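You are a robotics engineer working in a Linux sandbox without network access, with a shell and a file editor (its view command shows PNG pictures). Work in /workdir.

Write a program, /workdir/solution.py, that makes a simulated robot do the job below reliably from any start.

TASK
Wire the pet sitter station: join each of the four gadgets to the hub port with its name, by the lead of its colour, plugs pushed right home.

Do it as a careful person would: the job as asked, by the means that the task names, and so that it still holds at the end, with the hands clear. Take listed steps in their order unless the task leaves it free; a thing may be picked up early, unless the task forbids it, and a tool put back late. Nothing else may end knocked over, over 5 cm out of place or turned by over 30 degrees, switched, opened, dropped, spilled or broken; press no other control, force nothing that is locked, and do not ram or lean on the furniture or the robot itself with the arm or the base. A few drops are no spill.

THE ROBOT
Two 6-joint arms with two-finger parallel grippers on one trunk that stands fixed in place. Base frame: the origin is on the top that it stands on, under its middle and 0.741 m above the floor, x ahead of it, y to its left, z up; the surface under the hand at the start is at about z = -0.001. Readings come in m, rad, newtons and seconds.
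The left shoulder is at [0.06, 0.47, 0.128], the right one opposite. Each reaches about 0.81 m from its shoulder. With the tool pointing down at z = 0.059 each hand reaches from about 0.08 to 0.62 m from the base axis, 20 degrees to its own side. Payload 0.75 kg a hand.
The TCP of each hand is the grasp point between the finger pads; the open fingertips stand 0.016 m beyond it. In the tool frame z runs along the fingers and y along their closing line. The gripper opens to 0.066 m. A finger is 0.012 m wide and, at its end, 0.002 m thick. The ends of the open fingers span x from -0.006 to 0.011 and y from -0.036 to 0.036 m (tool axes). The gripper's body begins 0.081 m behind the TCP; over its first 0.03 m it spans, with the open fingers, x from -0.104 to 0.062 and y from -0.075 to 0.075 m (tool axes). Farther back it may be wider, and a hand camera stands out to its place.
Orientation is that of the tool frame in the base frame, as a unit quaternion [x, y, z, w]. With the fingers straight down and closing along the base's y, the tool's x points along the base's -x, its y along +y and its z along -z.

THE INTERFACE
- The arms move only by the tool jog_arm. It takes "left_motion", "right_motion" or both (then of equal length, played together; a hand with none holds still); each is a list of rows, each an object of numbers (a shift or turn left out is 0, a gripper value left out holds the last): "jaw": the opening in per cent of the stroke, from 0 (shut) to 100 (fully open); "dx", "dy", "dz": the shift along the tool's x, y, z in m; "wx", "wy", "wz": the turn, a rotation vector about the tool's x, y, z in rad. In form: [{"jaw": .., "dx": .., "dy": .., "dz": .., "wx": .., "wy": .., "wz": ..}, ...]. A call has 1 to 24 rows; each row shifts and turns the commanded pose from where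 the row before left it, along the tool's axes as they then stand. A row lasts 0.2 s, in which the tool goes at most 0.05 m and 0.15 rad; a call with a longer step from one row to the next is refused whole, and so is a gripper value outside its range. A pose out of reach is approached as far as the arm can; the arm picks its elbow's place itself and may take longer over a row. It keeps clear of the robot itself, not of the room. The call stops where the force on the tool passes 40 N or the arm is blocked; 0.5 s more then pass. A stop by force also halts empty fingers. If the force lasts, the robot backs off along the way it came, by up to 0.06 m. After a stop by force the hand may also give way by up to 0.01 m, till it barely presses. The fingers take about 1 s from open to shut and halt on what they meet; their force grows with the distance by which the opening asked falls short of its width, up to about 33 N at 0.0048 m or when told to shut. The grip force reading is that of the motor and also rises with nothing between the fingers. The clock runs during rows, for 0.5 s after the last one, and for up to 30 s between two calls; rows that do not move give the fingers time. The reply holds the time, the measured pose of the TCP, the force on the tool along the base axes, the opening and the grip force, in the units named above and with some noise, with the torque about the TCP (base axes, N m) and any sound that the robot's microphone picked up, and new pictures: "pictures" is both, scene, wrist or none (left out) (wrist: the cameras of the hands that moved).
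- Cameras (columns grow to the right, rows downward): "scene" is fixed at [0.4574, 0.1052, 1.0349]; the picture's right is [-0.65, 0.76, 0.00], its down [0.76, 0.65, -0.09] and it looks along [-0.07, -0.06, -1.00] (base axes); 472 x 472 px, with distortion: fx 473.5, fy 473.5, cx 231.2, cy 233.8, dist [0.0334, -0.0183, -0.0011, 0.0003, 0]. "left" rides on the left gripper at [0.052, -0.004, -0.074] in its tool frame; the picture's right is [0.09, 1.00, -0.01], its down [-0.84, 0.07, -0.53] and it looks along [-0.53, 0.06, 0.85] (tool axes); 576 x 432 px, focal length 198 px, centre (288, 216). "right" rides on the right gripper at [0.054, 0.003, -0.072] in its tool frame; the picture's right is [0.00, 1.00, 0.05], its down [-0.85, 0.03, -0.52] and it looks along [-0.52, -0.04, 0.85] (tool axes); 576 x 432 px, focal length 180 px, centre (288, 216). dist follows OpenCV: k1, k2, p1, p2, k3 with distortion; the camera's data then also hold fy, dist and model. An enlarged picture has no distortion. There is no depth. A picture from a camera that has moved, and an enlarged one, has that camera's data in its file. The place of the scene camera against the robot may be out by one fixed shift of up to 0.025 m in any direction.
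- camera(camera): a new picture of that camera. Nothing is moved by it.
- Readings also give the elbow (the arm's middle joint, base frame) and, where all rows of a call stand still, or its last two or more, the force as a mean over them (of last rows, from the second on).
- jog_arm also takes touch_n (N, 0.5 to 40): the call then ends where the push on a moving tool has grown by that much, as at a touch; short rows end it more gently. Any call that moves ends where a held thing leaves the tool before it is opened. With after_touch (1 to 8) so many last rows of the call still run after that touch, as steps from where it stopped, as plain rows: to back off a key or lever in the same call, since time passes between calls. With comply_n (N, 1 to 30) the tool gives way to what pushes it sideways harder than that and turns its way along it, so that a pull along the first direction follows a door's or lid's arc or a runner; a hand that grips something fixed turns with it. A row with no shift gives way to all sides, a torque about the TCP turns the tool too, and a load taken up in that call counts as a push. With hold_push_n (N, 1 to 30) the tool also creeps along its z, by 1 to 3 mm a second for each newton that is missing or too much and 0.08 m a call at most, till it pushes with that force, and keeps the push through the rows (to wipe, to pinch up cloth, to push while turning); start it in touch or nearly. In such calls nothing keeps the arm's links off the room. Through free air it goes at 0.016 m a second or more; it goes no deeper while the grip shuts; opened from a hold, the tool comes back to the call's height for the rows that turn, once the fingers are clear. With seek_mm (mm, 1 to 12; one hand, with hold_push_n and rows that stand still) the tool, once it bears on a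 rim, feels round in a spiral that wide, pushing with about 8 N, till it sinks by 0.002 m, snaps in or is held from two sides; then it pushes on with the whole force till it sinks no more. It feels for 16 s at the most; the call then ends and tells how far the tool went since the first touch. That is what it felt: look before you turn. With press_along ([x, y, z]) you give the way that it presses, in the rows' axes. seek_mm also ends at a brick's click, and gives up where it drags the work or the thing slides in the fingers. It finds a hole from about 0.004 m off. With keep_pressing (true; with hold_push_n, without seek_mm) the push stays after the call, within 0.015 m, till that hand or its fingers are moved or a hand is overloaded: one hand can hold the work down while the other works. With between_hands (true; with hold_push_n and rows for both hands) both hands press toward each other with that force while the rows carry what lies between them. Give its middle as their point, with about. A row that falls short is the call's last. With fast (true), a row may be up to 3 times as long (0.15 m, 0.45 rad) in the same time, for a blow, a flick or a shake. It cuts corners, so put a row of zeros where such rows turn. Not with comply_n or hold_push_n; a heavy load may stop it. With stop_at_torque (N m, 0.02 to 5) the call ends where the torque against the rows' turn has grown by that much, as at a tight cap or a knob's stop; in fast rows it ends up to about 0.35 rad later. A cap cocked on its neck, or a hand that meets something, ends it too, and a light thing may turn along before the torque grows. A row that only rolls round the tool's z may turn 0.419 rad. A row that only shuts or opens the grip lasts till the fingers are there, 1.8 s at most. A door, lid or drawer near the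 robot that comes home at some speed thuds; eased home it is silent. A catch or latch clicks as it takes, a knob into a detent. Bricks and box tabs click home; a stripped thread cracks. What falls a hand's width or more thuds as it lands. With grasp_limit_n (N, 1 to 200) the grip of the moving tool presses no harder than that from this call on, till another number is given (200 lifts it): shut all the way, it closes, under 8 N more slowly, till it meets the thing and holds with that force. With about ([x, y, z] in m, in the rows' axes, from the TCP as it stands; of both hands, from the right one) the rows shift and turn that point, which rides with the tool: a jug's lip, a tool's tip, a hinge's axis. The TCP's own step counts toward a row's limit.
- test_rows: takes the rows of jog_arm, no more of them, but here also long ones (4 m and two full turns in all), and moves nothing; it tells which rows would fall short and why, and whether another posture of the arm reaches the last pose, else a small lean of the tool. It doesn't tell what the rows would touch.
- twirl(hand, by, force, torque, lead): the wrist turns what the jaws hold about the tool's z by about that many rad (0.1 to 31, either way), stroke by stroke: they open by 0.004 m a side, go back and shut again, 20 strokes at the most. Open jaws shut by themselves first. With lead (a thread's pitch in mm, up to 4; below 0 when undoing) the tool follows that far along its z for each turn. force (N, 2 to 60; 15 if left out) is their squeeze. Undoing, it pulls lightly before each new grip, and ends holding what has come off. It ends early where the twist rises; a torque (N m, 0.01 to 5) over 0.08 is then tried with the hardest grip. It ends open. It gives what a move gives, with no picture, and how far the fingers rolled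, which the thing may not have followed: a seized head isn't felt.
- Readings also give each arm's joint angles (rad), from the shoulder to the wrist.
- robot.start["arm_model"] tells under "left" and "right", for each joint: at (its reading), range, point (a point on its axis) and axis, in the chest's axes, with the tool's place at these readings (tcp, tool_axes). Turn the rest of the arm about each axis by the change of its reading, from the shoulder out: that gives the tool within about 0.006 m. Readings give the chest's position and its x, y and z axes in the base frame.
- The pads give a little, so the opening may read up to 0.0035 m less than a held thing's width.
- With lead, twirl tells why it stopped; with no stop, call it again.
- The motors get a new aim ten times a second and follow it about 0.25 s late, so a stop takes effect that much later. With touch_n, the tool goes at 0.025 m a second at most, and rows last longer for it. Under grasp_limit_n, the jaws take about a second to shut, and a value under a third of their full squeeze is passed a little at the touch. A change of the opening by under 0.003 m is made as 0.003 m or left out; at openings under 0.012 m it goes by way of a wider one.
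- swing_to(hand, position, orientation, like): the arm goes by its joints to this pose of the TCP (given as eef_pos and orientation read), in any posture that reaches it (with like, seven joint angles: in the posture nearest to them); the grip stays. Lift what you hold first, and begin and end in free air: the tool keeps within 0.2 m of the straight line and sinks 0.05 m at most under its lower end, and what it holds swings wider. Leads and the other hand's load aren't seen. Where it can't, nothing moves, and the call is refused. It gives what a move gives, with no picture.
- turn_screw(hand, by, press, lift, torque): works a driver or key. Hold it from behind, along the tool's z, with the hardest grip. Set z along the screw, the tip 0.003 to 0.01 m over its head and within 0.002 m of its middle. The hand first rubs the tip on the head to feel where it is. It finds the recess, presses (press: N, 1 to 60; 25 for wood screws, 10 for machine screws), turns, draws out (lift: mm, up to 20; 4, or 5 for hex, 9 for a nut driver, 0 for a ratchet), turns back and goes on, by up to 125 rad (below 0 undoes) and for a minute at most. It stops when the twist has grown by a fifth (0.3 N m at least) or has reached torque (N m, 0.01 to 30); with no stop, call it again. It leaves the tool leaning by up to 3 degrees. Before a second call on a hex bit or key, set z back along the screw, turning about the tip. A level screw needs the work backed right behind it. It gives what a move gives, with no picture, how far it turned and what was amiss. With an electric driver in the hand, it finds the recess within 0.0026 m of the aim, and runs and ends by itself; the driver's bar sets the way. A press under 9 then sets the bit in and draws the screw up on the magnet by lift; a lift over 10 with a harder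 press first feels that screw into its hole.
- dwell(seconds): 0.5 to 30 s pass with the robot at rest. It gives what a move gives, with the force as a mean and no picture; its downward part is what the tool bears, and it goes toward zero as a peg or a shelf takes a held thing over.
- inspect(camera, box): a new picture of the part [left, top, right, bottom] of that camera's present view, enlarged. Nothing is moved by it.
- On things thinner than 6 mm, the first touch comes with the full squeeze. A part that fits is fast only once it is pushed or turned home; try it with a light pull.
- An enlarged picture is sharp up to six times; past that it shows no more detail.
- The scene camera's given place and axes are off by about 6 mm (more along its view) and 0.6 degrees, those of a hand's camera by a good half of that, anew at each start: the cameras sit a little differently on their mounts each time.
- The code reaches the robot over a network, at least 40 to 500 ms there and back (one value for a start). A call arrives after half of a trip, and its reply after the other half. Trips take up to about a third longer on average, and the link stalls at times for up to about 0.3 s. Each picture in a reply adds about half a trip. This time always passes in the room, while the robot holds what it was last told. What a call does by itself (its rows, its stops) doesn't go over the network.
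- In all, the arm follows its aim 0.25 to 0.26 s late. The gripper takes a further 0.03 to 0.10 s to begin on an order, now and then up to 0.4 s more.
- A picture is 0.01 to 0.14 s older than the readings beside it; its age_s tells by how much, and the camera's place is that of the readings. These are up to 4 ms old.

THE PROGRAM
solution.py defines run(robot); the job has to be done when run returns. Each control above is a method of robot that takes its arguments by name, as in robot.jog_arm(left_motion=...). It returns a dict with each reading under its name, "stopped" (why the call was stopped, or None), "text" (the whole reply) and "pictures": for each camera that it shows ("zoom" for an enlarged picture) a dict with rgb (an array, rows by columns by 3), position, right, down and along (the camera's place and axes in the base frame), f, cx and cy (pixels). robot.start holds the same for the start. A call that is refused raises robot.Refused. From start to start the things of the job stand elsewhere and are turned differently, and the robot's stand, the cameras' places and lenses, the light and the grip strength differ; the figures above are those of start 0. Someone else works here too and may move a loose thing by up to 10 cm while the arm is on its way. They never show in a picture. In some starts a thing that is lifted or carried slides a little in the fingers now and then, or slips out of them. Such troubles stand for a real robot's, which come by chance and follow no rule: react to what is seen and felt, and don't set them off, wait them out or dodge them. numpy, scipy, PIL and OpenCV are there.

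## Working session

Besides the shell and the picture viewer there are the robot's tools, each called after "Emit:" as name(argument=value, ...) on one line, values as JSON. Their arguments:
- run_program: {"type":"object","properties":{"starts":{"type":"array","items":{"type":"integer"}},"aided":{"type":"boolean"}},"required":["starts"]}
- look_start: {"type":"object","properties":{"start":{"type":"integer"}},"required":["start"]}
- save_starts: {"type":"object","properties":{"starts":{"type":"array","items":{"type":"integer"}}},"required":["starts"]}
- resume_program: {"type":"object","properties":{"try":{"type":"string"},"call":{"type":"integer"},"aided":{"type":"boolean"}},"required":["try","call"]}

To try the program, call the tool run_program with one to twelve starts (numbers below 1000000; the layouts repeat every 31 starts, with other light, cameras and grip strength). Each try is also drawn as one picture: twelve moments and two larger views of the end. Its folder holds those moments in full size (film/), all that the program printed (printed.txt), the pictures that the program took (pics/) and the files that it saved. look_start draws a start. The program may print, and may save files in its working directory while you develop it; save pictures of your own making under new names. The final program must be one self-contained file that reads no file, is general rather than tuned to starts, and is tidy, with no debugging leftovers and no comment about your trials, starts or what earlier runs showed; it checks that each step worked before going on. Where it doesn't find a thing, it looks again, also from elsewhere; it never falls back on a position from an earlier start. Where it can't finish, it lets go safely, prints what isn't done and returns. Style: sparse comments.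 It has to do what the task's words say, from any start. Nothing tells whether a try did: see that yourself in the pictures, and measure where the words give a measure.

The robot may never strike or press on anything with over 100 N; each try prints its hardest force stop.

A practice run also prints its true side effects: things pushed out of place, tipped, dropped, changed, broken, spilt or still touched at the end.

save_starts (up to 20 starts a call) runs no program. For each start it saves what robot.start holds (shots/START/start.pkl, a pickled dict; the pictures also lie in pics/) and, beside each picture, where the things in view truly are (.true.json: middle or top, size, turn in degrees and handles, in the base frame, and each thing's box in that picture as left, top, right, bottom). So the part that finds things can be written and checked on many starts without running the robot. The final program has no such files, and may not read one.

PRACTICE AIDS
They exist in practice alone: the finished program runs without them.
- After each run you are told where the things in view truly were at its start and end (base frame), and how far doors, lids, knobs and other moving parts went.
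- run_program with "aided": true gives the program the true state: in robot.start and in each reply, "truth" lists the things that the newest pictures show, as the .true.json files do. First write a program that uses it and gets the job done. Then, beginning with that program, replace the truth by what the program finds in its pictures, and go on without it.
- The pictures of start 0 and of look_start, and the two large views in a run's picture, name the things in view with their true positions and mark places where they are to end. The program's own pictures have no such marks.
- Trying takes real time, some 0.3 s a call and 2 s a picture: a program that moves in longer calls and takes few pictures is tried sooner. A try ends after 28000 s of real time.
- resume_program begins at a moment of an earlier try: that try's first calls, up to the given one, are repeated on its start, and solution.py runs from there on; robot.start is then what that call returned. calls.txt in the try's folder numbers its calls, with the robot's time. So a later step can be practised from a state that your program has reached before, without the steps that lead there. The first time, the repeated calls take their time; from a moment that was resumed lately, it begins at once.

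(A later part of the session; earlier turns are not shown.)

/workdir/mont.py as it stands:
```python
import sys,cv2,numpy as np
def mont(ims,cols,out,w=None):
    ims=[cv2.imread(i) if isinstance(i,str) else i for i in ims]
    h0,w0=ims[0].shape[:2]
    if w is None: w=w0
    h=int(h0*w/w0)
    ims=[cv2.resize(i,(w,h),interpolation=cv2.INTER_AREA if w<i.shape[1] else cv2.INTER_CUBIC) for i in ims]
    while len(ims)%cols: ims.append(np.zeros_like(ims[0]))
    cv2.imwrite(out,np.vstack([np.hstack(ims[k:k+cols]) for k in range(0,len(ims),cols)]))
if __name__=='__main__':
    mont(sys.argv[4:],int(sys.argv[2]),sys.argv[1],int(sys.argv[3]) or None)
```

```bash
cd /workdir && cat p/3vision.py; cat sv.py show.py rs.py u2.py ed.py
```

```text
# ---------------------------------------------------------------- fitting shapes to pictures

class View:
    def __init__(self, picture):
        self.rgb = picture['rgb'].astype(np.float32)
        self.size = np.array(self.rgb.shape[1::-1])
        self.focal = picture['f']
        self.centre = np.array([picture['cx'], picture['cy']]) - 0.5
        u, _, v = np.linalg.svd(np.column_stack([picture['right'], picture['down'], picture['along']]))
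        self.pose = shift(*picture['position'])
        self.pose[:3, :3] = u @ v
        self.free = np.ones(self.rgb.shape[:2], np.float32)

    def pixels(self, T, points):
        p = apply(T, points)
        return p[..., :2] / np.maximum(p[..., 2:], MM) * self.focal + self.centre

    def per_mm(self, T, point):
        return self.focal * MM / max(apply(T, point)[2], 0.05)

    def cover(self, T, parts, grow=0):
        mask = np.zeros(self.rgb.shape[:2], np.uint8)
        for part in parts:
            hull = cv2.convexHull(np.clip(self.pixels(T, part), -2e4, 2e4).round().astype(np.int32))
            cv2.fillConvexPoly(mask, hull, 1)
            cv2.polylines(mask, [hull], True, 1, int(2 * grow + 1))
        return mask

    def hide(self, T, parts, grow):
        self.free = self.free * (1 - self.cover(T, parts, grow))

    def hide_other_leads(self, colour):
        hues = lead_colours(cv2.GaussianBlur(self.rgb, (0, 0), 1.5), np.median(self.rgb[self.free > 0], axis=0))
        mask = np.any([hues[other] > 0.7 for other in COLOURS if other not in (colour, 'black')], axis=0).astype(np.uint8)
        self.free = self.free * (1 - cv2.dilate(cv2.erode(mask, np.ones((5, 5))), np.ones((13, 13))))

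    def darkness(self):
        return -np.log(cv2.GaussianBlur(self.rgb.mean(2), (0, 0), 0.7) + 25)

    def logarithm(self):
        return np.log(cv2.GaussianBlur(self.rgb, (0, 0), 0.8) + 20)

    def tint(self, colour):
        r, g, b = self.logarithm().transpose(2, 0, 1)
        return {'red': r - g, 'blue': b - r, 'green': 1.5 * (g - r), 'black': -np.max([r, g, b + 0.3], 0)}[colour]

    def trace(self, T, polygons, gap):
        """Points about gap pixels apart along closed polygons, with their normals in the picture."""
        points, normals = [np.zeros((0, 3))], [np.zeros((0, 2))]
        for polygon in polygons:
            loop = np.vstack([polygon, polygon[:1]])
            step = np.diff(self.pixels(T, loop), axis=0)
            length = norm(step, axis=1) + 1e-9
            run = np.r_[0, np.cumsum(length)]
            count = int(np.clip(run[-1] / gap, 4, 1500))
            at = (np.arange(count) + 0.5) * run[-1] / count
            i = np.searchsorted(run, at, 'right') - 1
            t = ((at - run[i]) / length[i])[:, None]
            points.append(loop[i] * (1 - t) + loop[i + 1] * t)
            normals.append(step[i, ::-1] * (-1, 1) / length[i, None])
        return np.vstack(points), np.vstack(normals)

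    def silhouette(self, T, parts, gap):
        hulls = [cv2.convexHull(self.pixels(T, p).astype(np.float32), None, True, False)[:, 0] for p in parts]
        return self.trace(T, [part[hull] for part, hull in zip(parts, hulls)], gap)


def lead_colours(rgb, ground):
    """How surely, from 0 to 1, each pixel has each lead's colour, given the colour of the board."""
    r, g, b = np.moveaxis(np.log((rgb + 8) / (ground + 8)), -1, 0)
    hues = {'red': (r - g - 0.3) / 0.4, 'blue': np.minimum((b - r - 0.35) / 0.4, (b - g - 0.1) / 0.2),
            'green': np.minimum((g - r - 0.15) / 0.25, (g - b + 0.05) / 0.15)}
    hues = {colour: np.clip(value, 0, 1) for colour, value in hues.items()}
    hues['black'] = np.clip((-r - 0.5) / 0.35, 0, 1) * np.clip((b - r + 0.15) / 0.15, 0, 1)
    hues['black'] *= np.clip(1 - 2 * np.maximum(hues['red'], np.maximum(hues['green'], hues['blue'] - 0.4)), 0, 1)
    return {colour: value.astype(np.float32) for colour, value in hues.items()}


def sample(image, uv):
    grid = np.asarray(uv, np.float32).reshape(-1, uv.shape[-2], 2)
    return cv2.remap(image, grid, None, cv2.INTER_LINEAR).reshape(uv.shape[:-1] + image.shape[2:])


def nearest_edges(image, uv, normals, reach):
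    """Offset and strength of the best fall in value along each normal (in colour: of any change)."""
    at = np.arange(-np.ceil(reach) - 2, np.ceil(reach) + 2.1)
    profile = sample(image, uv[:, None] + at[:, None] * normals[:, None])
    fall = profile[:, :-2] - profile[:, 2:]
    if fall.ndim == 3:
        fall = norm(fall, axis=2)
    peaks = fall[:, 1:-1] * (fall[:, 1:-1] >= np.maximum(fall[:, :-2], fall[:, 2:]))
    k = np.argmax(peaks / (1 + (at[2:-2] / reach) ** 2), 1)
    i = np.arange(len(k))
    a, b, c = fall[i, k], fall[i, k + 1], fall[i, k + 2]
    return at[k + 2] + np.clip(0.5 * (a - c) / np.minimum(a - 2 * b + c, -1e-9), -1, 1), np.maximum(peaks[i, k], 0)


def solve(residual, weight, x, rounds=4):
    """Robust least squares; x is in units of its prior spread."""
    unit = np.eye(len(x))
    for _ in range(rounds):
        r = residual(x)
        J = np.column_stack([(residual(x + 1e-3 * e) - r) / 1e-3 for e in unit])
        w = weight / (1 + r * r)
        x = x - np.linalg.solve((J.T * w) @ J + unit, J.T @ (w * r) + x)
    return x


def edge_maps(image, free, shrink, pad):
    """For 16 directions, how clearly the value falls that way at each pixel."""
    gy, gx = np.gradient(cv2.GaussianBlur(image, (0, 0), 0.5 * shrink)[::shrink, ::shrink])
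    size = np.hypot(gx, gy) + 1e-6
    maps = []
    for a in np.arange(16) * np.pi / 8:
        m = (np.maximum(-(gx * np.cos(a) + gy * np.sin(a)) / size, 0) ** 4 * np.minimum(size / 0.08, 1)).astype('f4')
        maps.append(np.pad((0.5 * (m + cv2.dilate(m, np.ones((3, 3)))) - 0.2) * free[::shrink, ::shrink], pad))
    return maps


def best_shift(maps, uv, normals, reach):
    """The shift of an outline, within reach, that matches the edge maps (padded by twice that) best."""
    span = 2 * reach + 1
    score = np.zeros((span, span), np.float32)
    ways = np.round(np.arctan2(normals[:, 1], normals[:, 0]) * 8 / np.pi).astype(int) % 16
    for (u, v), way in zip((np.round(uv).astype(int) + reach).tolist(), ways):
        if 0 <= u <= maps[0].shape[1] - span and 0 <= v <= maps[0].shape[0] - span:
            score += maps[way][v:v + span, u:u + span]
    v, u = np.unravel_index(score.argmax(), score.shape)
    return score[v, u], np.array([u, v]) - reach


def fit(view, image, outline, guess, pivot, spread, within):
    """Pose of a shape in the camera's frame, and the share of its outline that the picture shows there.

    outline(T, gap, fine) gives its points and normals; it is sought up to within mm from the guess.
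    """
    per_mm = view.per_mm(guess, pivot)

    def pose(x):
        return nudge(guess, x * spread, pivot)

    def refine(x):
        for reach in np.maximum(np.array([1.8, 1.0, 0.7, 0.5]) * per_mm, 1.5):
            points, normals = outline(pose(x), max(0.5 * per_mm, 1.5), per_mm > 4 or reach < max(1.5 * per_mm, 1.6))
            uv = view.pixels(pose(x), points)
            seen = sample(view.free, uv) > 0.99 if len(uv) else np.zeros(0, bool)
            if seen.sum() < 25:
                return 0.0, x
            points, normals, uv = points[seen], normals[seen], uv[seen]
            offset, strength = nearest_edges(image, uv, normals, reach)
            weight = np.minimum(strength / 0.15, 1) ** 2
            x = solve(lambda y: (((view.pixels(pose(y), points) - uv) * normals).sum(1) - offset) / (0.35 * reach),
                      0.3 * weight, x, 3)
        return np.mean(weight * (abs(offset) < 0.6 * reach)), x

    quality, best = refine(np.zeros(6))
    points, normals = outline(guess, 1.5 * per_mm, per_mm > 2)
    if quality > 0.85 or not len(points):
        return pose(best), quality
    shrink = max(1, int(per_mm / 1.7))
    reach = int(within * per_mm / shrink) + 1
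    maps = edge_maps(image, view.free, shrink, 2 * reach)
    trials = []
    for x in np.random.default_rng(0).normal(size=(30 + 10 * int(within), 6)) * (0.9, 0.3, 0.9, 0.9, 0.6, 0.9):
        uv = view.pixels(pose(x), points)
        score, offset = best_shift(maps, uv / shrink, normals, reach)
        trials.append((score, uv + offset * shrink))
    for _, uv in sorted(trials, key=lambda trial: -trial[0])[:6]:
        weight = 100 * np.repeat(sample(view.free, uv), 2)
        found = refine(solve(lambda y: (view.pixels(pose(y), points) - uv).ravel() / (20 * per_mm), weight, np.zeros(6)))
        if found[0] > quality:
            quality, best = found
        if quality > 0.85:
            break
    return pose(best), quality


def fit_face(view, guess, scale, y, spread, within):
    """The station's pose from the marks on its face around y."""
    def outline(T, gap, fine):
        marks = []
        for colour, at in PORTS:
            middle = np.array([0, at, PORT_Z]) * MM * scale
            inside = np.abs(view.pixels(T, middle) - view.size / 2) < view.size / 2 + 25 * view.per_mm(T, middle)
            if inside.all() and apply(T, middle)[2] > 0.05 and inv(T)[0, 3] > 0.035:
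                marks += port_marks(colour, at, scale, fine and view.per_mm(T, middle) > 1.5)
        return view.trace(T, marks, gap)
    return fit(view, view.darkness(), outline, guess, np.array([0, y, 0.04]), spread, within)


def fit_plug(view, guess, scale, colour, spread, within):
    body, boot, _ = plug_parts(colour, scale)

    def outline(T, gap, fine):
        found = []
        for part, other in ((body, boot), (boot, body)):
            points, normals = view.silhouette(T, [part], gap)
            outer = sample(view.cover(T, [other], 1), view.pixels(T, points)) == 0
            outer &= points[:, 0] < 41 * MM * scale
            found.append((points[outer], normals[outer]))
        return [np.vstack(column) for column in zip(*found)]
    return fit(view, view.tint(colour), outline, guess, np.array([0.015, 0, 0]), spread, within)


def fit_tilted_plug(view, guess, scale, colour, spread, within, rolls=(0, -30, 30, 90, -60, 60)):
    """The same for a plug that may be pitched or rolled far from the guess."""
    rolls = rolls[:3] if len(TIP[colour]) == 1 else rolls
    best = (-1, guess, 0)
    for pitch, roll in sorted(itertools.product((0, -18, 18, -36), rolls), key=norm):
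        tilted = nudge(guess, np.r_[0, 0, 0, 0, pitch, 0] * DEG, np.array([0.02, 0, 0])) @ turn('x', roll * DEG)
        pose, quality = fit_plug(view, tilted, scale, colour, spread, within)
        best = max(best, (quality - 0.017 * np.hypot(pitch, roll) ** 0.5, pose, quality), key=lambda found: found[0])
        if best[0] > 0.76:
            break
    return best[1:]


def fit_mount(view, mount, opening):
    """The hand camera's pose on the tool, set right by where it sees the fingers."""
    image, T = view.darkness(), inv(mount)
    points, normals = view.silhouette(T, finger_parts(opening)[:2], 2)
    points, normals = points[points[:, 2] > -0.02], normals[points[:, 2] > -0.02]
    offsets = np.column_stack(combinations(*[np.arange(-10, 11)] * 3)) * MM
    uv = view.pixels(T, points[None, ::2] - offsets[:, None])
    contrast = sample(image, uv - 2 * normals[::2]) - sample(image, uv + 2 * normals[::2])
    x = offsets[np.minimum(contrast, 0.6).mean(1).argmax()] / 0.004
    for reach in (4, 2, 2):
        uv = view.pixels(T, points - 0.004 * x)
        offset, strength = nearest_edges(image, uv, normals, reach)
        x = solve(lambda y: (((view.pixels(T, points - 0.004 * y) - uv) * normals).sum(1) - offset) / 0.4,
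                  strength > 0.1, x)
    return shift(*0.004 * x) @ mount


def spread_of(mm, degrees):
    return np.r_[np.ones(3) * mm * MM, np.ones(3) * degrees * DEG]
# sv.py RUN [first last step]: montage of survey pictures
from u2 import *
fs=sorted(glob.glob(f'runs/{sys.argv[1]}/survey*.jpg'))
a=[int(x) for x in sys.argv[2:]]
if a: fs=fs[slice(*a)]
mont([cv2.imread(f)[:330,:] for f in fs],4,"v/m.png"+'',int(__import__("os").environ.get("W",480))); print(len(fs))
from u2 import *
ims=[]
for a in sys.argv[1:]:
    if 'start' in a: L=load(a); s=truth(int(a.split('start')[1])%31)[1]; continue
    i=int(a)
    while not L[i][2].get('pictures'): i+=1
    for name,c in L[i][2]['pictures'].items():
        v=View(c); im=bgr(v); s=c.get('s',s)
        if 'TS' in c: poly(im,v,c['TS'],sum([port_marks(a,b,s) for a,b in PORTS],[]))
        if 'TP' in c: poly(im,v,c['TP'],plug_parts(c['col'],s),(255,255,0),hull=True)
        cv2.putText(im,str(i),(5,25),0,0.9,(255,255,255),2); ims.append(cv2.copyMakeBorder(im,0,max(0,im.shape[1]*3//4-im.shape[0]),0,max(0,im.shape[0]*4//3-im.shape[1]),0))
mont(ims,min(4,len(ims)),'v/m.png',int(__import__("os").environ.get("W",440)))
# rs.py RUN CALL [experiment.py]: solution.py that resumes with the logged state
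from u2 import *
import base64,re,zlib
run,call=sys.argv[1],int(sys.argv[2]); L=load(run)
class F: start=L[0][2]
job=Job(F); L=L[:call+1]; pics=[p for n,k,r,_ in L for p in r.get('pictures',{}).values()]
st=dict(scene=[p['state'] for p in pics if 'state' in p][-1],hands=L[-1][3],start={k:v for k,v in L[0][2].items() if k!='truth'},TP=([p['TP'] for p in pics if 'TP' in p] or [None])[-1],last=[r for n,k,r,_ in L if 'left_eef_pos' in r and 'right_eef_pos' in r][-1])
st['start']['pictures']={n:dict(p,rgb=p['rgb']*0) for n,p in st['start']['pictures'].items()}; st['last']={k:v for k,v in st['last'].items() if k not in('pictures','truth')}
st['step']=([r['step'] for n,k,r,_ in L if 'step' in r] or [None])[-1]
src=''.join(open(f).read() for f in sorted(glob.glob('p/[1-8]*.py'))+['p/rec.py'])
src+='''
import base64,zlib
def resumed(robot):
    st=pickle.loads(zlib.decompress(base64.b64decode(%r)))
    robot=begin(robot); robot.start=st['start']; robot.log[0]=('start',{},st['start'],None); job=Job(robot); robot.hands=job.hands
    job.home=st['scene'].pop('home'); job.place=st['scene'].pop('place'); job.filled|=st['scene'].pop('filled'); job.scene.__dict__.update(st['scene'],calibrated=True); job.lost=[]
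    for h in job.hands: h.note(st['last']); d=st['hands'][h.name]; d.pop('opening'); h.__dict__.update(d)
    step=None
    if st['step']:
        h=job.hands[st['step']['hand']=='right']; step=Step(**dict(st['step'],hand=h)); job.planner.assign()
        job.seen=None if st['TP'] is None else h.mount@st['TP']
    return robot,job,step
def run(robot):
    robot,job,step=resumed(robot)
    try: experiment(robot,job,step)
    finally: robot.save()
def experiment(robot,job,step): job.work(); job.report()
'''%base64.b64encode(zlib.compress(pickle.dumps(st)))
if sys.argv[3:]: src+=open(sys.argv[3]).read()
open('solution.py','w').write(src)
import glob,json,pickle,time,sys
for _f in sorted(glob.glob('/workdir/p/[1-8]*.py')): exec(compile(open(_f).read(),_f,'exec'))
from mont import mont
np.set_printoptions(precision=3,suppress=True,linewidth=200)
def say(*a): pass
def mark(**k): pass
def load(d):
    L=pickle.load(open(glob.glob(f'/workdir/runs/{d}/log.pkl')[0],'rb'))
    for n,k,r,_ in L:
        for p in r.get('pictures',{}).values():
            if 'jpg' in p: p['rgb']=cv2.imdecode(p['jpg'],1)[...,::-1]
    return L
def truth(i):
    t=json.load(open(f'/workdir/shots/{i}/pics/000_scene.true.json'))['things']
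    st=[x for x in t if x['name'].startswith('pet')][0]; s=st['size'][0]/0.636
    return shift(*st['centre'][:2],st['foot_top_z'][0])@turn('z',(st['yaw']-90)*DEG)@shift(0.0447*s), s, t
def six(T): return np.r_[T[:3,3]/MM,rotvec(T)/DEG].round(1)
def dots(im,v,T,P,col=(0,255,255),k=1):
    for u in ((v.pixels(T,P)+0.5)*k-0.5).round().astype(int):
        if 0<=u[0]<im.shape[1] and 0<=u[1]<im.shape[0]: im[u[1],u[0]]=col
    return im
def poly(im,v,T,Ps,col=(0,255,255),k=1,hull=False):
    for p in Ps:
        if apply(T,p)[:,2].min()<0.02: continue
        h=np.clip(((v.pixels(T,p)+0.5)*k-0.5)*8,-1e6,1e6).round().astype(np.int32)
        cv2.polylines(im,[cv2.convexHull(h) if hull else h],True,col,1,cv2.LINE_AA,3)
    return im
def bgr(v): return np.ascontiguousarray(v.rgb[...,::-1].astype('u1'))
def plot(series,w=300,h=220,title='',line=True):
    im=np.full((h,w,3),255,'u1'); X=np.concatenate([s[0] for s in series]); Y=np.concatenate([s[1] for s in series])
    x0,x1,y0,y1=X.min(),X.max(),Y.min(),Y.max()
    for (x,y),c in zip(series,[(255,0,0),(0,0,255),(0,150,0),(0,0,0),(200,0,200),(0,160,200)]*9):
        p=np.c_[10+(np.array(x)-x0)/(x1-x0+1e-9)*(w-20),h-15-(np.array(y)-y0)/(y1-y0+1e-9)*(h-35)].round().astype('i4')
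        if line: cv2.polylines(im,[p],False,c,1,cv2.LINE_AA)
        for q in p: cv2.circle(im,tuple(map(int,q)),2,c,-1)
    cv2.putText(im,'%s x[%.3g,%.3g] y[%.3g,%.3g]'%(title,x0,x1,y0,y1),(2,12),0,0.4,(0,0,0)); return im
def sub(f,a,b):
    f='/workdir/p/'+f; s=open(f).read(); assert s.count(a)>=1,(f,a); open(f,'w').write(s.replace(a,b))
def between(f,a,b,new):
    f='/workdir/p/'+f; s=open(f).read(); i=s.index(a); j=s.index(b,i) if b else len(s); open(f,'w').write(s[:i]+new+s[j:])
```

```bash
cd /workdir && ./lb 021_start40; ./lb 021_start17
```

```text
## 021_start40
19 shove 30 right [-1 -0.2 0]
39 shove 32 left [-1 -0.1 0]
60 red5 (116,233,59) L-12/>(42,200,20);held 0.89 [-1 0 0 -1 1 -0] in 0/35 w-1.1 up2[0 -1 -0]
85 black7 (92,17,-22) L-4/;plug 0.67 [-2 -2 -1 0 -1 -1];held 0.86 [-1 0 0 2 0 -1] in 16/26 w-1.3 up3[-1 1 1];line2 0.86 [2.7 -0.1 0.3 0.2 0.2 0.1] 382;push 13:-9.8* True
150 blue0 (81,34,10) L-16/>(55,-116,80);held 0.90 [-3 0 -1 -1 -1 1] in 0/34 w-1.3 up4[0 -1 0]
179 blue3 (62,151,38) L-8/>(42,-46,60);held 0.83 [-2 0 -1 1 3 0] in 0/34 w-1.3 up1[-1 -1 -1]
209 black4 (107,-62,73) L-20/;held 0.84 [-1 0 0 1 0 0] in -32/31 w-1.3 up3[-2 2 0];line1 0.82 [4.4 0.4 0 0 -0.3 0] 564;push 13:-11.2* True
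272 blue3 (44,-46,80) L-8z-10/x0;held 0.95 [-2 0 0 0 3 -0] in 0/36 w-1.3 up0[0 0 1];line0 0.79 [2.2 -0.2 0.1 0.2 1.1 -0.2] 578;push 16:-13.0* True
326 green1 (145,-230,-13) Rr20x10/>(90,-254,-40);held 0.88 [-1 0 0 1 -2 0] in 0/31 w-1.3 up1?[0 -2 2]
358 green1 (85,-255,-23) R-12x10/x20;held 0.80 [0 0 0 -5 -2 -0] in 0/31 w-0.6 up1[2 -1 2];line3 0.87 [2.7 0.9 0.4 21.8 0.2 -0.4] 578;419 !! right arm stopped: stopped in row 6 (right hand): the force on the tool passed its limit at 40 N (the readings are from after the stop); the commanded pose is now the measured one
433 green1 (0,-161,1) R-16x10/x25;plug 0.67 [-8 -3 21 -34 3 1];plug 0.54 [2 0 0 -1 -2 -2];held 0.31 [-5 1 2 -3 -5 -2] in 26/26 w-2.6 up21[-4 -2 -12];450 !! the green plug does not show in the fingers;withdraw [-3.8 5.6 -15.2]
462 green1 (4,-162,-1) R-12x18/x30;plug 0.49 [-6 -4 29 -28 7 5];466 !! the green plug is not where it was
472 blue0 (28,-94,34) R16z-20/;held 0.22 [-3 1 0 5 0 5] in 38/30 w-0.1 up2[4 2 6];489 !! the blue plug does not show in the fingers
507 blue0 (125,-283,47) Rr8x-10/>(70,-296,0);held 0.68 [1 0 1 8 -4 -0] in 26/26 w-0.6 up4?[-2 -2 3]
538 blue0 (69,-309,44) Rr-4/>(42,-260,0);held 0.77 [0 0 1 2 -2 -0] in 0/34 w-1.3 up1[1 -1 -0]
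563 blue0 (42,-265,25) R-8z-20/x0;held 0.85 [-4 0 -1 0 3 0] in 26/30 w-1.3 up0[1 1 -1];line0 0.87 [2 0.2 -0.2 -0.6 1.1 -0.1] 590;push 10:-13.3* True
613 green2 (53,-348,23) R12z-20/x10;plug 0.66 [0 0 0 3 0 -0];held 0.88 [-5 0 -1 1 -3 -0] in 16/30 w-1.3 up0?[0 -1 0];629 !! the green plug sits askew in the fingers
643 green2 (34,-382,2) R12z-10/x10;held 0.82 [0 0 1 1 -5 -1] in -10/33 w-1.3 up-1?[1 -3 0];659 !! the green plug sits askew in the fingers
674 green2 (108,-386,7) R16z-10/x5;held 0.83 [-1 0 0 2 -8 -1] in 0/33 w-1.3 up0?[-1 0 -0];686 !! the green plug sits askew in the fingers
700 red5 (42,207,19) L-8/;held 0.90 [0 0 0 0 0 -0] in 0/35 w-1.1 up1[0 0 1];line0 0.85 [3.7 -0.4 -0.1 -0.2 -1.6 0.3] 519;push 10:-8.6* True
753 red6 (155,390,-80) Lr-4/>(42,128,-20);held 0.75 [0 0 1 0 -2 -1] in 0/35 w-1.1 up2?[1 -1 -0]
783 red6 (41,127,0) L-8/;held 0.90 [0 0 0 0 -3 0] in 0/35 w-1.1 up2[1 0 0];line0 0.83 [2.2 0.4 -0.5 0 0.3 -0.1] 457;push 13:-9.2* True
837 green1 (3,-162,0) R-12x10/x25;plug 0.47 [-7 -5 29 -30 15 9];841 !! the green plug is not where it was;
## 021_start17
18 shove 29 right [-1 0 0]
35 shove 31 left [-1 0.1 0]
54 blue3 (138,194,-17) Lr0/>(70,61,40);held 0.74 [0 0 -3 2 18 -1] in -10/35 w-1.1 up-3?[1 3 2]
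88 blue0 (109,19,-24) Lr24/z-10>(90,-80,-40);held 0.68 [-2 0 0 -1 -1 0] in 16/26 w-1.1 up-1?[1 0 0]
118 red5 (116,222,25) L-4/>(70,117,40);held 0.86 [-2 0 1 0 1 -0] in 0/36 w-1.1 up4[0 0 -1]
144 black7 (103,-24,4) L12x-10/>(42,23,20);held 0.86 [-2 0 1 2 -4 0] in 38/26 w-1.0 up4[1 0 1]
175 black7 (39,25,7) L-8/x10;held 0.79 [-2 0 1 0 -2 0] in 0/32 w-1.3 up1[1 0 -1];line0 0.88 [3.6 0.1 -0.5 10.7 0.4 -0.1] 482;push 13:-9.5* True
231 blue3 (62,70,-12) L8/>(30,-23,0);held 0.85 [0 0 1 2 -4 -0] in -32/35 w-1.1 up2[-1 0 -1]
260 black4 (137,-90,87) L-28x-10/x-25;held 0.88 [1 0 -2 1 -1 0] in -10/32 w-1.0 up2[0 0 3];282 !! the port does not show
296 blue0 (69,-11,85) L-24/>(55,-104,80);held 0.84 [1 0 -1 1 4 -0] in -20/35 w-1.1 up5[-1 1 1]
325 blue3 (16,18,-10) L-8/x-10>(90,-47,80);in 0/35 w-17.0 up2[2 -2 10];342 !! no clean grip on the blue plug
348 blue3 (16,19,-11) L-8/x-10>(90,-47,80);in 0/35 w-17.0 up3[3 -2 9];364 !! no clean grip on the blue plug
370 black4 (15,-24,35) L-12/x-10;held 0.88 [1 0 0 -1 -7 1] in 0/22 w-1.3 up1[-1 0 1];line1 0.82 [4.5 -0.5 0.2 -10.2 0 0.1] 591;push 13:-10.7* True;426 searched left 1;428 searched left 0
430 blue3 (18,15,-20) L4z-10/x0;held 0.50 [-12 0 3 4 23 5] in 38/27 w-1.4 up0[9 9 2];448 !! the blue plug slipped out
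455 green1 (86,-293,-4) R-12/x5;held 0.88 [-2 0 0 2 2 0] in 0/32 w-1.3 up2[1 1 1];line0 0.84 [1.5 0.4 0.3 5.6 0.2 -0.1] 586;push 13:-14.4* True
509 blue0 (39,-62,105) Rr28/>(110,-284,20);held 0.71 [-1 0 -2 0 1 -1] in 0/35 w-1.1 up0[-8 -5 2]
544 blue0 (112,-293,38) R-8z-30/;plug 0.85 [4 -3 1 12 2 1];held 0.87 [-10 -1 0 3 0 7] in 26/34 w-0.9 up0[0 -1 -0];line0 0.92 [2.7 0.5 0.3 -0.6 1.1 0.3] 540;push 16:-13.5* True
601 green2 (26,-381,28) R-12z-20/x30;held 0.89 [-3 0 -1 0 2 0] in 0/36 w-1.3 up0[0 0 0];line0 0.84 [2.5 0.3 0.2 29.7 0.1 0.1] 587;push 16:-14.5* True
660 red5 (70,116,39) L-8/;held 0.93 [-2 0 0 -3 -1 1] in 16/26 w-1.1 up2[1 2 -0];line0 0.76 [3 0.4 0 0.3 1.6 0.2] 561;push 13:-9.1* True
716 red6 (61,378,-59) Lr-8/>(42,189,0);held 0.89 [1 0 -2 0 -8 -0] in 0/36 w-1.1 up0?[0 0 1]
743 red6 (42,190,0) L-8/;held 0.92 [-2 0 0 0 -3 0] in 0/36 w-1.1 up3[0 0 0];line2 0.86 [2.9 0 -0.5 -0.3 0.1 -0.1] 509;push 10:-8.9* True
797 blue3 (58,90,-101) Lr8z10/>(70,1,-20);plug 0.97 [-1 -1 7 -5 -12 2];in -32/36 w-17.0 up12[-13 4 1];815 !! no clean grip on the blue plug
820 blue3 (67,83,-110) Lr0z-10/>(70,25,-20);held 0.85 [9 0 1 -4 -13 0] in -32/36 w-0.6 up5[-9 2 -2];841 SOUND pop
850 blue3 (74,31,-22) L4/;plug 0.87 [0 2 9 -73 7 4];held 0.60 [-1 0 0 0 1 0] in 0/35 w-1.4 up5?[0 1 1];line2 0.62 [2.8 0 -0.1 1.1 0.9 -0.2] 583;898 !! the blue plug does not show in the fingers;918 EMPTY? 5 0.0
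918 red5 (121,26,-148) Lr-12/>(130,62,80);held 0.92 [-1 0 2 0 -3 -0] in 0/36 w-1.1 up3[2 -2 -1]
945 red5 (158,76,157) L-8z-10/;held 0.89 [0 0 -1 0 2 -0] in 0/37 w-1.1 up2?[0 0 0];line1 0.84 [3.1 -0.3 0.1 -0.4 0 0.4] 549;push 16:-8.0* True
1003 blue3 (131,6,169) L-16z-30/x-10>(42,-35,20);plug 0.79 [0 -3 10 3 9 1];held 0.68 [11 0 -12 1 7 0] in -32/45 w-4.0 up6?[-2 -3 1]
1035 blue3 (69,-45,42) L-4x-10/x-2;plug 0.90 [0 0 4 -78 0 -0];in 38/26 w-17.0 up4[3 1 0];1053 !! no clean grip on the blue plug
1059 blue3 (38,-42,8) L4x-10/x0;plug 0.81 [1 0 4 -77 1 -0];in 38/26 w-13.1 up5[3 4 -3];1076 !! no clean grip on the blue plug;
```

```bash
cd /workdir && python3 sv.py 021_start17 0 16
```

```text
16
```

View /workdir/v/m.png

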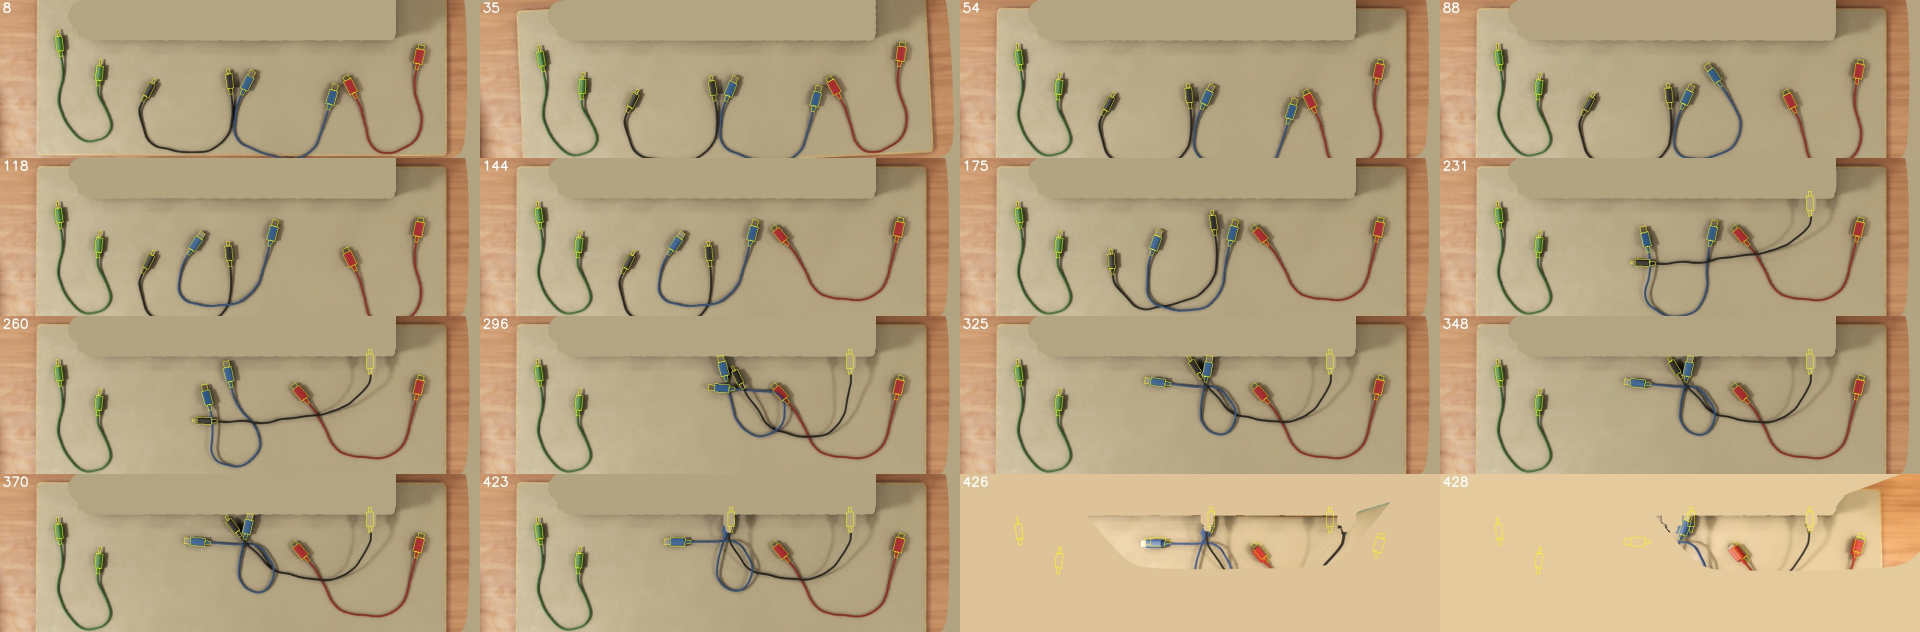

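```bash
cd /workdir && ./lb 021_start23; ./lb 021_start29; ./lb 021_start41
```

```text
## 021_start23
18 shove 29 right [-1 0.1 0]
35 shove 30 left [-1 0.2 0]
50 blue3 (111,161,-18) Lr12/>(70,109,20);held 0.79 [-3 0 -5 1 1 1] in 0/34 w-1.2 up3?[3 0 2]
80 red5 (132,212,24) L8/>(70,150,40);held 0.90 [0 0 0 -1 -3 0] in 0/35 w-1.4 up6[-1 1 0]
109 black7 (117,-3,-49) Lr36/>(130,260,-20);held 0.84 [-1 0 -1 1 -2 -1] in 0/31 w-1.3 up3?[3 0 7]
142 black7 (129,266,-30) Lr8/>(90,248,20);held 0.89 [1 0 2 0 -6 -1] in 0/31 w-1.3 up2?[1 0 1]
168 black7 (86,263,-17) L-8z10/x5;held 0.84 [0 0 1 0 -2 0] in 0/33 w-1.3 up2[-1 1 1];line3 0.95 [5 -1 -0.3 2.5 -5.1 2.3] 599;push -2.7,-1.1,-2.8 4:-1.6 False;line3 0.82 [2.1 0.3 -5.9 2.6 -5.1 1.4] 599;push -1.8,0.2,-5.4 4:-2.3 False;line3 0.85 [4.9 -1.2 -2.9 1.6 -6.3 1.4] 600;push -2.6,-0.5,-5.0 4:-2.8 False;line3 0.82 [7.7 -1.4 -9 1 -8 2] 600;push -0.3,-1.0,-6.3 4:-0.4 False;306 !! the black plug does not go in
324 black7 (52,219,4) L-16/x5;held 0.92 [-1 0 0 -1 -4 0] in 0/31 w-1.3 up2?[0 -1 2];line3 0.79 [2 0.3 -0.3 4.9 -0.1 -0] 564;push 13:-11.2* True
388 blue0 (64,25,9) R8x18/>(70,-80,0);held 0.75 [-9 0 -2 -7 -5 3] in 16/26 w+0.2 up2[6 -5 4]
419 blue3 (65,112,2) L12z10/x-10>(30,-22,0);held 0.91 [-3 0 0 -3 -2 0] in 0/36 w-1.2 up2[2 -1 1]
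448 black4 (159,-79,90) Rr28z-10/>(70,16,80);plug 0.69 [3 -6 0 -14 -2 1];plug 0.58 [0 0 0 2 -1 -0];held 0.82 [-2 0 0 2 -3 1] in -10/33 w-1.3 up1[-3 -3 2]
480 black4 (66,14,65) L-8x-10/x-20;plug 0.67 [-1 0 0 1 1 -0];held 0.82 [2 0 0 1 -6 -0] in 0/31 w-0.9 up0[0 0 3];line1 0.91 [3.1 -0.1 -0.4 -19.3 0.9 -0] 584;push 10:-9.5* True
540 blue3 (27,-27,16) R4x10/x2;held 1.00 [-3 0 -1 -9 -2 1] in 0/34 w-0.5 up1[3 -2 2];line3 0.90 [3.2 0.4 -1.1 2 -0.7 0.1] 575;push 31p:-10.2 False;620 !! right arm stopped: stopped in row 5 (right hand): the force on the tool passed its limit at 40 N (the readings are from after the stop); the commanded pose is now the measured one;withdraw [-8.8 -0.2 2.9]
639 blue3 (-1,-25,1) R-4/x3;plug 0.46 [8 13 0 1 0 3];643 !! the blue plug is not where it was
649 blue3 (0,-25,2) R-4/x3;plug 0.59 [17 7 22 -27 14 9];plug 0.54 [1 -2 -1 -1 -7 -5];held 0.69 [-2 1 5 -2 7 1] in 26/26 w-2.7 up19?[1 1 0];665 !! the blue lead caught
676 green1 (40,-289,5) R-16/;held 0.90 [0 0 0 1 -2 -1] in 0/31 w-1.3 up2[0 1 2];line0 0.84 [4.3 -0.2 -0.2 0.3 -0.2 0.2] 554;push 10:-13.1* True
731 blue0 (61,-86,10) R-4z-10/;held 0.83 [0 0 1 2 -1 -1] in 26/27 w-1.2 up-2?[1 -1 -0];line2 0.87 [3.5 -0.3 -0.1 -0.1 -0.1 0.3] 457;push 16:-12.4* True
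795 green2 (116,-350,39) Rr-4/>(90,-284,0);held 0.88 [0 0 -1 -1 1 -0] in 0/31 w-1.3 up-1[2 0 1]
822 green2 (87,-284,0) R-8/x5;held 0.86 [-2 0 0 2 -1 -1] in 0/31 w-1.3 up1?[1 1 0];line3 0.91 [2.6 -0.7 -1.4 5.2 -0.1 -0.1] 593;push 19:-12.9* True
898 red5 (75,150,35) L0/x-1;held 0.89 [0 0 1 -2 -2 -0] in 0/35 w-1.4 up2[-2 0 1];line3 0.87 [2.2 0.3 -0.8 -1.3 -0.2 -0.1] 584;push 10:-8.5* True
965 red6 (56,341,-59) Lr0/>(55,171,0);held 0.80 [0 1 -2 -6 -1 -3] in 0/35 w-1.0 up-5?[0 -1 3]
995 red6 (48,172,-1) L-8/;held 0.87 [0 0 1 0 -1 0] in 0/35 w-1.4 up2[-1 1 -0];line1 0.89 [2.6 0.3 -0.1 0.1 0 -0.2] 559;push 10:-9.1* True
1049 blue3 (0,-25,-3) R-4z10/x4;plug 0.61 [-8 4 22 26 -2 0];plug 0.53 [9 0 0 -1 0 0];held 0.98 [1 0 -4 -1 -3 -3] in 26/27 w-1.2 up23[3 6 -4];1068 !! the blue plug sits askew in the fingers;withdraw [-8.1 -0.5 -1.4];withdraw [3.5 5.7 -2.7]
1083 blue3 (1,-24,4) R4/x4;plug 0.60 [-3 4 23 -8 10 3];plug 0.60 [0 -1 2 -1 4 1];held 0.78 [-7 0 9 -3 9 -1] in 26/26 w-2.7 up19[9 -8 3];line0 0.90 [1.3 0.1 -0.3 4.3 -1.7 -0.3] 558;push 31p:-10.6 False;withdraw [-7.4 2.4 -2];line3 0.84 [2.3 -0.2 0.7 3.8 0.7 -0] 536;push 10:-1.5 False;line0 0.84 [3.4 -0.2 0.7 3.5 0.8 0.7] 526;push 10:3.5 False;line3 0.86 [5.9 -1 -2.2 3.8 -0.2 0.3] 511;push 13p:-0.2 False;1234 !! the blue plug does not go in
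1257 shove 87 right [1 -0.3 0]
1285 shove 47 right [1 -0.2 0]
1303 shove 48 right [1 -0.2 0]
1326 shove 51 right [1 -0.2 0]
1349 blue3 (66,-65,-71) R-12/;plug 0.25 [7 -6 -2 0 -1 -9];1353 !! the blue plug is not where it was
1362 blue3 (66,-65,-71) R-28/;plug 0.89 [27 -16 -24 -3 -38 -0];1367 !! right arm stopped: stopped in row 11 (right hand): the force on the tool passed its limit at 40 N (the readings are from after the stop); the commanded pose is now the measured one;
## 021_start29
18 shove 29 right [-1 0.1 0]
35 shove 30 left [-1 0.1 0]
54 blue0 (111,0,24) Rr32/>(110,-224,20);held 0.62 [0 0 0 -1 1 0] in 26/26 w-1.2 up1?[1 0 3]
87 red5 (113,240,9) L0/>(70,164,40);held 0.85 [-1 0 0 -1 -1 -0] in 0/35 w-1.1 up4[-1 0 0]
114 black7 (61,-73,-14) R12z10/x10>(30,22,20);held 0.93 [-2 0 2 1 -3 0] in 16/27 w-1.3 up2[2 0 -1]
143 black7 (27,34,-7) L-4x-18/;plug 0.66 [-2 0 0 0 0 -0];held 0.73 [-1 0 0 11 -4 1] in 0/31 w+0.3 up0[1 -1 3];line0 0.82 [3.6 0.1 0.2 0.1 0.8 -0.2] 498;push 10:-8.2* True
201 blue3 (81,136,-66) Lr12/x-10>(30,-22,0);held 0.72 [1 0 1 1 0 0] in 0/34 w-1.2 up1[1 0 -0]
230 black4 (85,-66,68) Rr28/>(55,17,80);held 0.77 [-1 -1 0 1 -2 -1] in 0/31 w-1.3 up0[2 0 1]
259 black4 (46,18,57) L-4x-10/x-20;plug 0.76 [-5 -2 -4 -22 10 -1];held 0.73 [4 0 1 7 0 -0] in 0/31 w-0.5 up-4[0 1 5];line1 0.71 [2.1 -0.4 -0.3 -20.5 -0.5 0.4] 547;push 16:-9.4* True
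322 blue3 (27,-25,4) R8/x1;held 0.86 [-3 0 0 -1 1 0] in 26/26 w-1.2 up2[2 1 -1];line0 0.81 [2.4 -0.5 -0.2 2.3 1.8 0.4] 578;371 !! right arm stopped: stopped in row 5 (left hand): the force on the tool passed its limit at 43 N (the readings are from after the stop); the commanded pose is now the measured one;withdraw [-9 0.7 1.7];withdraw [3.9 2.8 2.2]
395 shove 26 right [-1 0 0]
410 blue3 (0,-28,-2) R-12x10/>(42,-52,-40);plug 0.54 [2 8 28 61 0 1];plug 0.63 [-1 1 2 3 1 -1];held 0.92 [-1 0 4 -9 -5 1] in 16/26 w-0.8 up29[1 2 3];429 !! the blue lead caught;withdraw [-4.8 13.3 -2.7]
446 blue3 (38,-145,32) R0z-10/x3;held 0.83 [-3 0 -2 1 0 -1] in 26/27 w-1.2 up0[-3 0 -1];463 !! the blue plug sits askew in the fingers
478 blue0 (109,-213,39) Rr-4/>(55,-236,0);held 0.84 [0 0 -2 4 -4 0] in 26/26 w-1.2 up0?[0 0 -1]
508 green1 (111,-274,-5) R-16/;held 0.90 [2 0 1 1 -3 0] in 26/26 w-1.3 up6[0 2 2];line3 0.92 [1.7 -1.1 0.3 0.2 0.3 0.1] 558;push 10:-13.1* True
573 blue0 (52,-238,4) R-12/x0;held 0.89 [-2 0 0 0 -1 -0] in 26/26 w-1.2 up1[1 0 -1];line1 0.89 [2.2 -0.1 0.2 -0.7 -0.3 -0.1] 488;push 13:-13.3* True
626 blue3 (36,-80,-5) Rr0/>(90,-116,-20);held 0.76 [-2 0 2 0 -3 0] in 26/26 w-1.2 up-1?[-1 0 -1]
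656 green2 (136,-357,47) Rr-4/>(70,-212,0);held 0.87 [1 0 -1 -1 -2 0] in 0/31 w-1.3 up-1?[-1 -1 1]
685 green2 (70,-210,-10) R-8/x5;held 0.88 [-2 0 0 1 -1 -0] in 26/26 w-1.3 up0[1 -1 -1];line0 0.74 [0.6 -0.5 -0.2 4.5 0.8 -0.2] 591;push 16:-13.8* True
744 red5 (69,169,36) L0/x-1;held 0.86 [-3 0 2 0 1 -0] in 0/35 w-1.1 up1[2 1 0];line0 0.86 [3.1 0.1 -0.3 -1.6 -0.3 0.1] 585;push 13:-9.2* True
800 red6 (76,333,-41) Lr-8/>(42,174,0);held 0.89 [0 0 0 -4 -6 -1] in 0/35 w-1.1 up0[0 -1 0]
828 red6 (40,175,2) L-8/;held 0.90 [-1 0 1 0 -3 1] in 0/35 w-1.1 up2[0 1 -0];line1 0.87 [3.2 -0.2 -0.1 -0.1 0 0.1] 568;push 13:-8.9* True
885 blue3 (87,-113,-15) R0/x3;held 0.77 [-14 -2 2 4 -6 -5] in 26/26 w-5.8 up3[8 -6 0];901 !! the blue plug sits askew in the fingers
913 blue3 (123,-122,-45) R8/x2;held 0.74 [-2 0 0 0 -1 -0] in 16/20 w-1.2 up4[0 0 -2];line3 0.80 [3.6 -1.4 3.4 1.7 1.6 0.5] 555;push 2.3,-3.6,6.4 4:2.4 False;line3 0.71 [10.2 -6 -1.8 1.3 1.2 -1] 555;push 9.2,-11.4,0.4 4:9.2 False;line3 0.78 [9 -4 2.1 1.6 0.2 -0.4] 544;push 4.9,-9.6,8.1 4:4.9 False;line3 0.76 [0.9 0.7 -1.9 2.4 4.1 -1.2] 577;push 7:2.9 False;1058 !! the blue plug does not go in
1077 blue3 (67,-59,-41) R0/x3;in 26/26 w-10.3 up5[4 -2 -1];1094 !! no clean grip on the blue plug
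1100 blue3 (51,-48,-37) R8z-10/x2;in 38/27 w-11.1 up1[16 -2 -2];1117 !! no clean grip on the blue plug
1123 blue3 (39,-48,-37) R8z20/x2;in 38/30 w-10.3 up1[7 -1 2];1141 !! no clean grip on the blue plug;
## 021_start41;21 searched left 0
23 black7 (81,5,-13) L-8/x5;held 0.89 [3 0 0 1 -5 0] in 26/26 w-1.1 up3[-2 -3 1];line3 0.85 [1.1 -0.1 0.3 4.7 0.4 -0.5] 401;push 13:-8.9* True
95 blue0 (102,46,42) L-8/x-10>(55,-116,20);held 0.97 [1 0 -1 1 3 1] in -20/34 w-1.1 up3[0 0 1];130 searched left 1;132 searched left 1;137 searched right 0
140 blue3 (85,177,-31) Lr-4/>(55,-34,40);in 38/16 w-10.8 up3?[1 0 -1];156 !! no clean grip on the blue plug;164 searched left 1;166 searched left 1;171 searched right 0
174 blue3 (70,184,-27) Lr-12/>(55,-34,40);held 1.00 [-1 0 -2 -2 -4 0] in 26/26 w-1.1 up2[1 1 1];209 searched left 1;211 searched left 1;216 searched right 0
219 black4 (121,-68,76) L-16/;held 0.83 [-1 0 0 1 -2 0] in -32/31 w-1.1 up7[2 -2 1];line1 0.84 [2.3 -0.4 0.3 -0.1 0.2 -0.1] 547;push 16:-10.3* True;283 searched left 0
285 blue3 (79,-6,-132) Lr4z-10/>(55,49,0);held 0.71 [0 0 -1 -1 0 -1] in 16/17 w-1.1 up2[0 0 0];316 searched left 1;318 searched left 1;323 searched right 0
325 blue3 (81,39,169) L-12z-30/;held 0.74 [16 0 2 2 -3 -1] in -32/32 w-1.1 up0?[-3 -2 -1];line0 0.88 [2.3 -0.3 0.2 0.4 -0.5 -0.2] 572;380 !! left arm stopped: stopped in row 11 (left hand): the arm was blocked (hand on something outside); the commanded pose is now the measured one;withdraw [-6.7 0 2.4];405 searched left 1;407 searched left 1;412 searched right 0
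415 blue3 (69,-47,-27) L0/;plug 0.84 [-5 -1 3 -16 -1 0];held 0.91 [-4 0 2 -15 -1 -1] in 38/16 w+0.3 up3[-2 2 1];line3 0.89 [3.3 -0.3 -0.2 0.2 -0.1 0.1] 596;push 22:-12.0* True;494 searched left 2;496 searched left 2;501 searched right 1;503 searched right 1
505 blue0 (99,-108,99) Rr12/>(90,-212,20);held 0.74 [1 0 2 -2 -1 0] in 38/16 w-1.1 up1[-1 -1 -1];538 searched left 1;540 searched left 1;545 searched right 0
547 blue0 (136,-222,89) Rr-8/>(42,-236,20);plug 0.85 [11 -3 -3 3 -3 11];held 0.85 [1 0 -1 6 -5 -1] in -10/24 w-0.6 up2[0 2 -0];578 searched left 2;580 searched left 2;585 searched right 1;587 searched right 1
589 green1 (87,-277,26) R-12z-10/;plug 0.96 [0 11 1 3 0 8];held 0.89 [-3 0 0 2 -1 -1] in -32/33 w-1.1 up0[1 1 -0];line3 0.88 [2.3 -0.6 0 -0.1 0.6 0.1] 550;push 13:-13.3* True;662 searched left 1;664 searched left 1;669 searched right 1;671 searched right 1
673 blue0 (40,-262,55) Rr-24z-10/>(42,-272,0);plug 0.95 [23 -2 -1 -5 -3 10];held 1.00 [-1 0 -2 2 -4 -0] in -20/26 w-1.1 up2[0 -1 1];704 searched left 1;706 searched left 1;711 searched right 1;713 searched right 1
715 blue0 (49,-282,53) Rr-8/>(110,-260,20);held 0.90 [1 0 -5 9 -6 1] in 38/16 w-1.1 up1[1 0 1];747 searched left 1;749 searched left 1;754 searched right 1;756 searched right 1
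758 blue0 (121,-272,69) Rr-4/>(70,-284,20);held 0.78 [2 0 0 0 -4 0] in -10/34 w-1.1 up3[-1 0 -0];790 searched left 1;792 searched left 1;797 searched right 1;799 searched right 1
801 blue0 (70,-311,72) Rr0/>(130,-236,20);plug 0.81 [20 0 13 1 -4 -15];held 0.81 [5 0 -4 -4 -6 1] in -32/34 w-1.3 up12[-2 0 -1];832 searched left 1;834 searched left 1;839 searched right 1;841 searched right 1
843 blue0 (154,-211,-111) R-8/;held 0.64 [1 0 -1 1 0 0] in 0/34 w-1.1 up3[-1 0 1];line1 0.75 [3.6 -0.5 0 0.3 0 -0] 519;push 19:-8.3 False;904 !! right arm stopped: stopped in row 7 (right hand): the force on the tool passed its limit at 40 N (the readings are from after the stop); the commanded pose is now the measured one;921 searched left 1;923 searched left 1;928 searched right 1;930 searched right 1
932 blue0 (78,-225,-128) R-4/;held 0.86 [-2 0 -2 1 3 0] in 0/24 w-1.1 up0?[1 1 0];line0 0.81 [4.3 0.1 -0.5 -0.5 0.2 -0.2] 456;push 16:-12.7* True;991 searched left 1;993 searched left 1;998 searched right 1;1000 searched right 1
1002 red5 (75,211,12) L-8/;held 0.85 [-1 0 -2 1 -1 0] in -10/35 w-1.0 up1[0 -1 1];line2 0.88 [3.2 -0.4 0.1 -0.8 -0.4 0.4] 492;push 16:-7.8* True;1068 searched left 1;1070 searched left 1;1075 searched right 1;1077 searched right 1
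1079 red6 (125,385,-70) Lr-4/>(55,147,0);held 0.90 [0 0 1 -1 -9 0] in 26/26 w-1.0 up-1?[-1 1 -1];1112 searched left 1;1114 searched left 1;1119 searched right 1;1121 searched right 1
1123 red6 (55,150,0) L-8/;held 0.90 [0 0 0 1 -2 -0] in 26/26 w-1.0 up3[2 0 1];line1 0.90 [3.3 -0.2 0.3 -0.2 0.5 0.1] 436;push 13:-8.9* True;1184 searched left 1;1186 searched left 1;1191 searched right 1;1193 searched right 1;1201 searched left 1;1203 searched left 1;1208 searched right 1;1210 searched right 1;1218 searched left 1;1220 searched left 1;1225 searched right 1;1227 searched right 1;
```

```bash
cd /workdir && cat > sv2.py <<'E'
# sv2.py N RUN...: first N surveys (after shoves) of several runs, cropped to the middle
from u2 import *
n=int(sys.argv[1]); ims=[]
for r in sys.argv[2:]:
    r,_,a=r.partition(':'); fs=sorted(glob.glob(f'runs/{r}/survey*.jpg'))[int(a or 0):][:n]
    ims+=[cv2.imread(f)[60:340,230:830] for f in fs]+[np.zeros((280,600,3),'u1')]*(n-len(fs))
mont(ims,n if n<=6 else n//2,'v/m.png',int(__import__("os").environ.get("W",330)))
E
python3 sv2.py 12 021_start23:2 021_start29:2 021_start8:3
```

```text
(no output)
```

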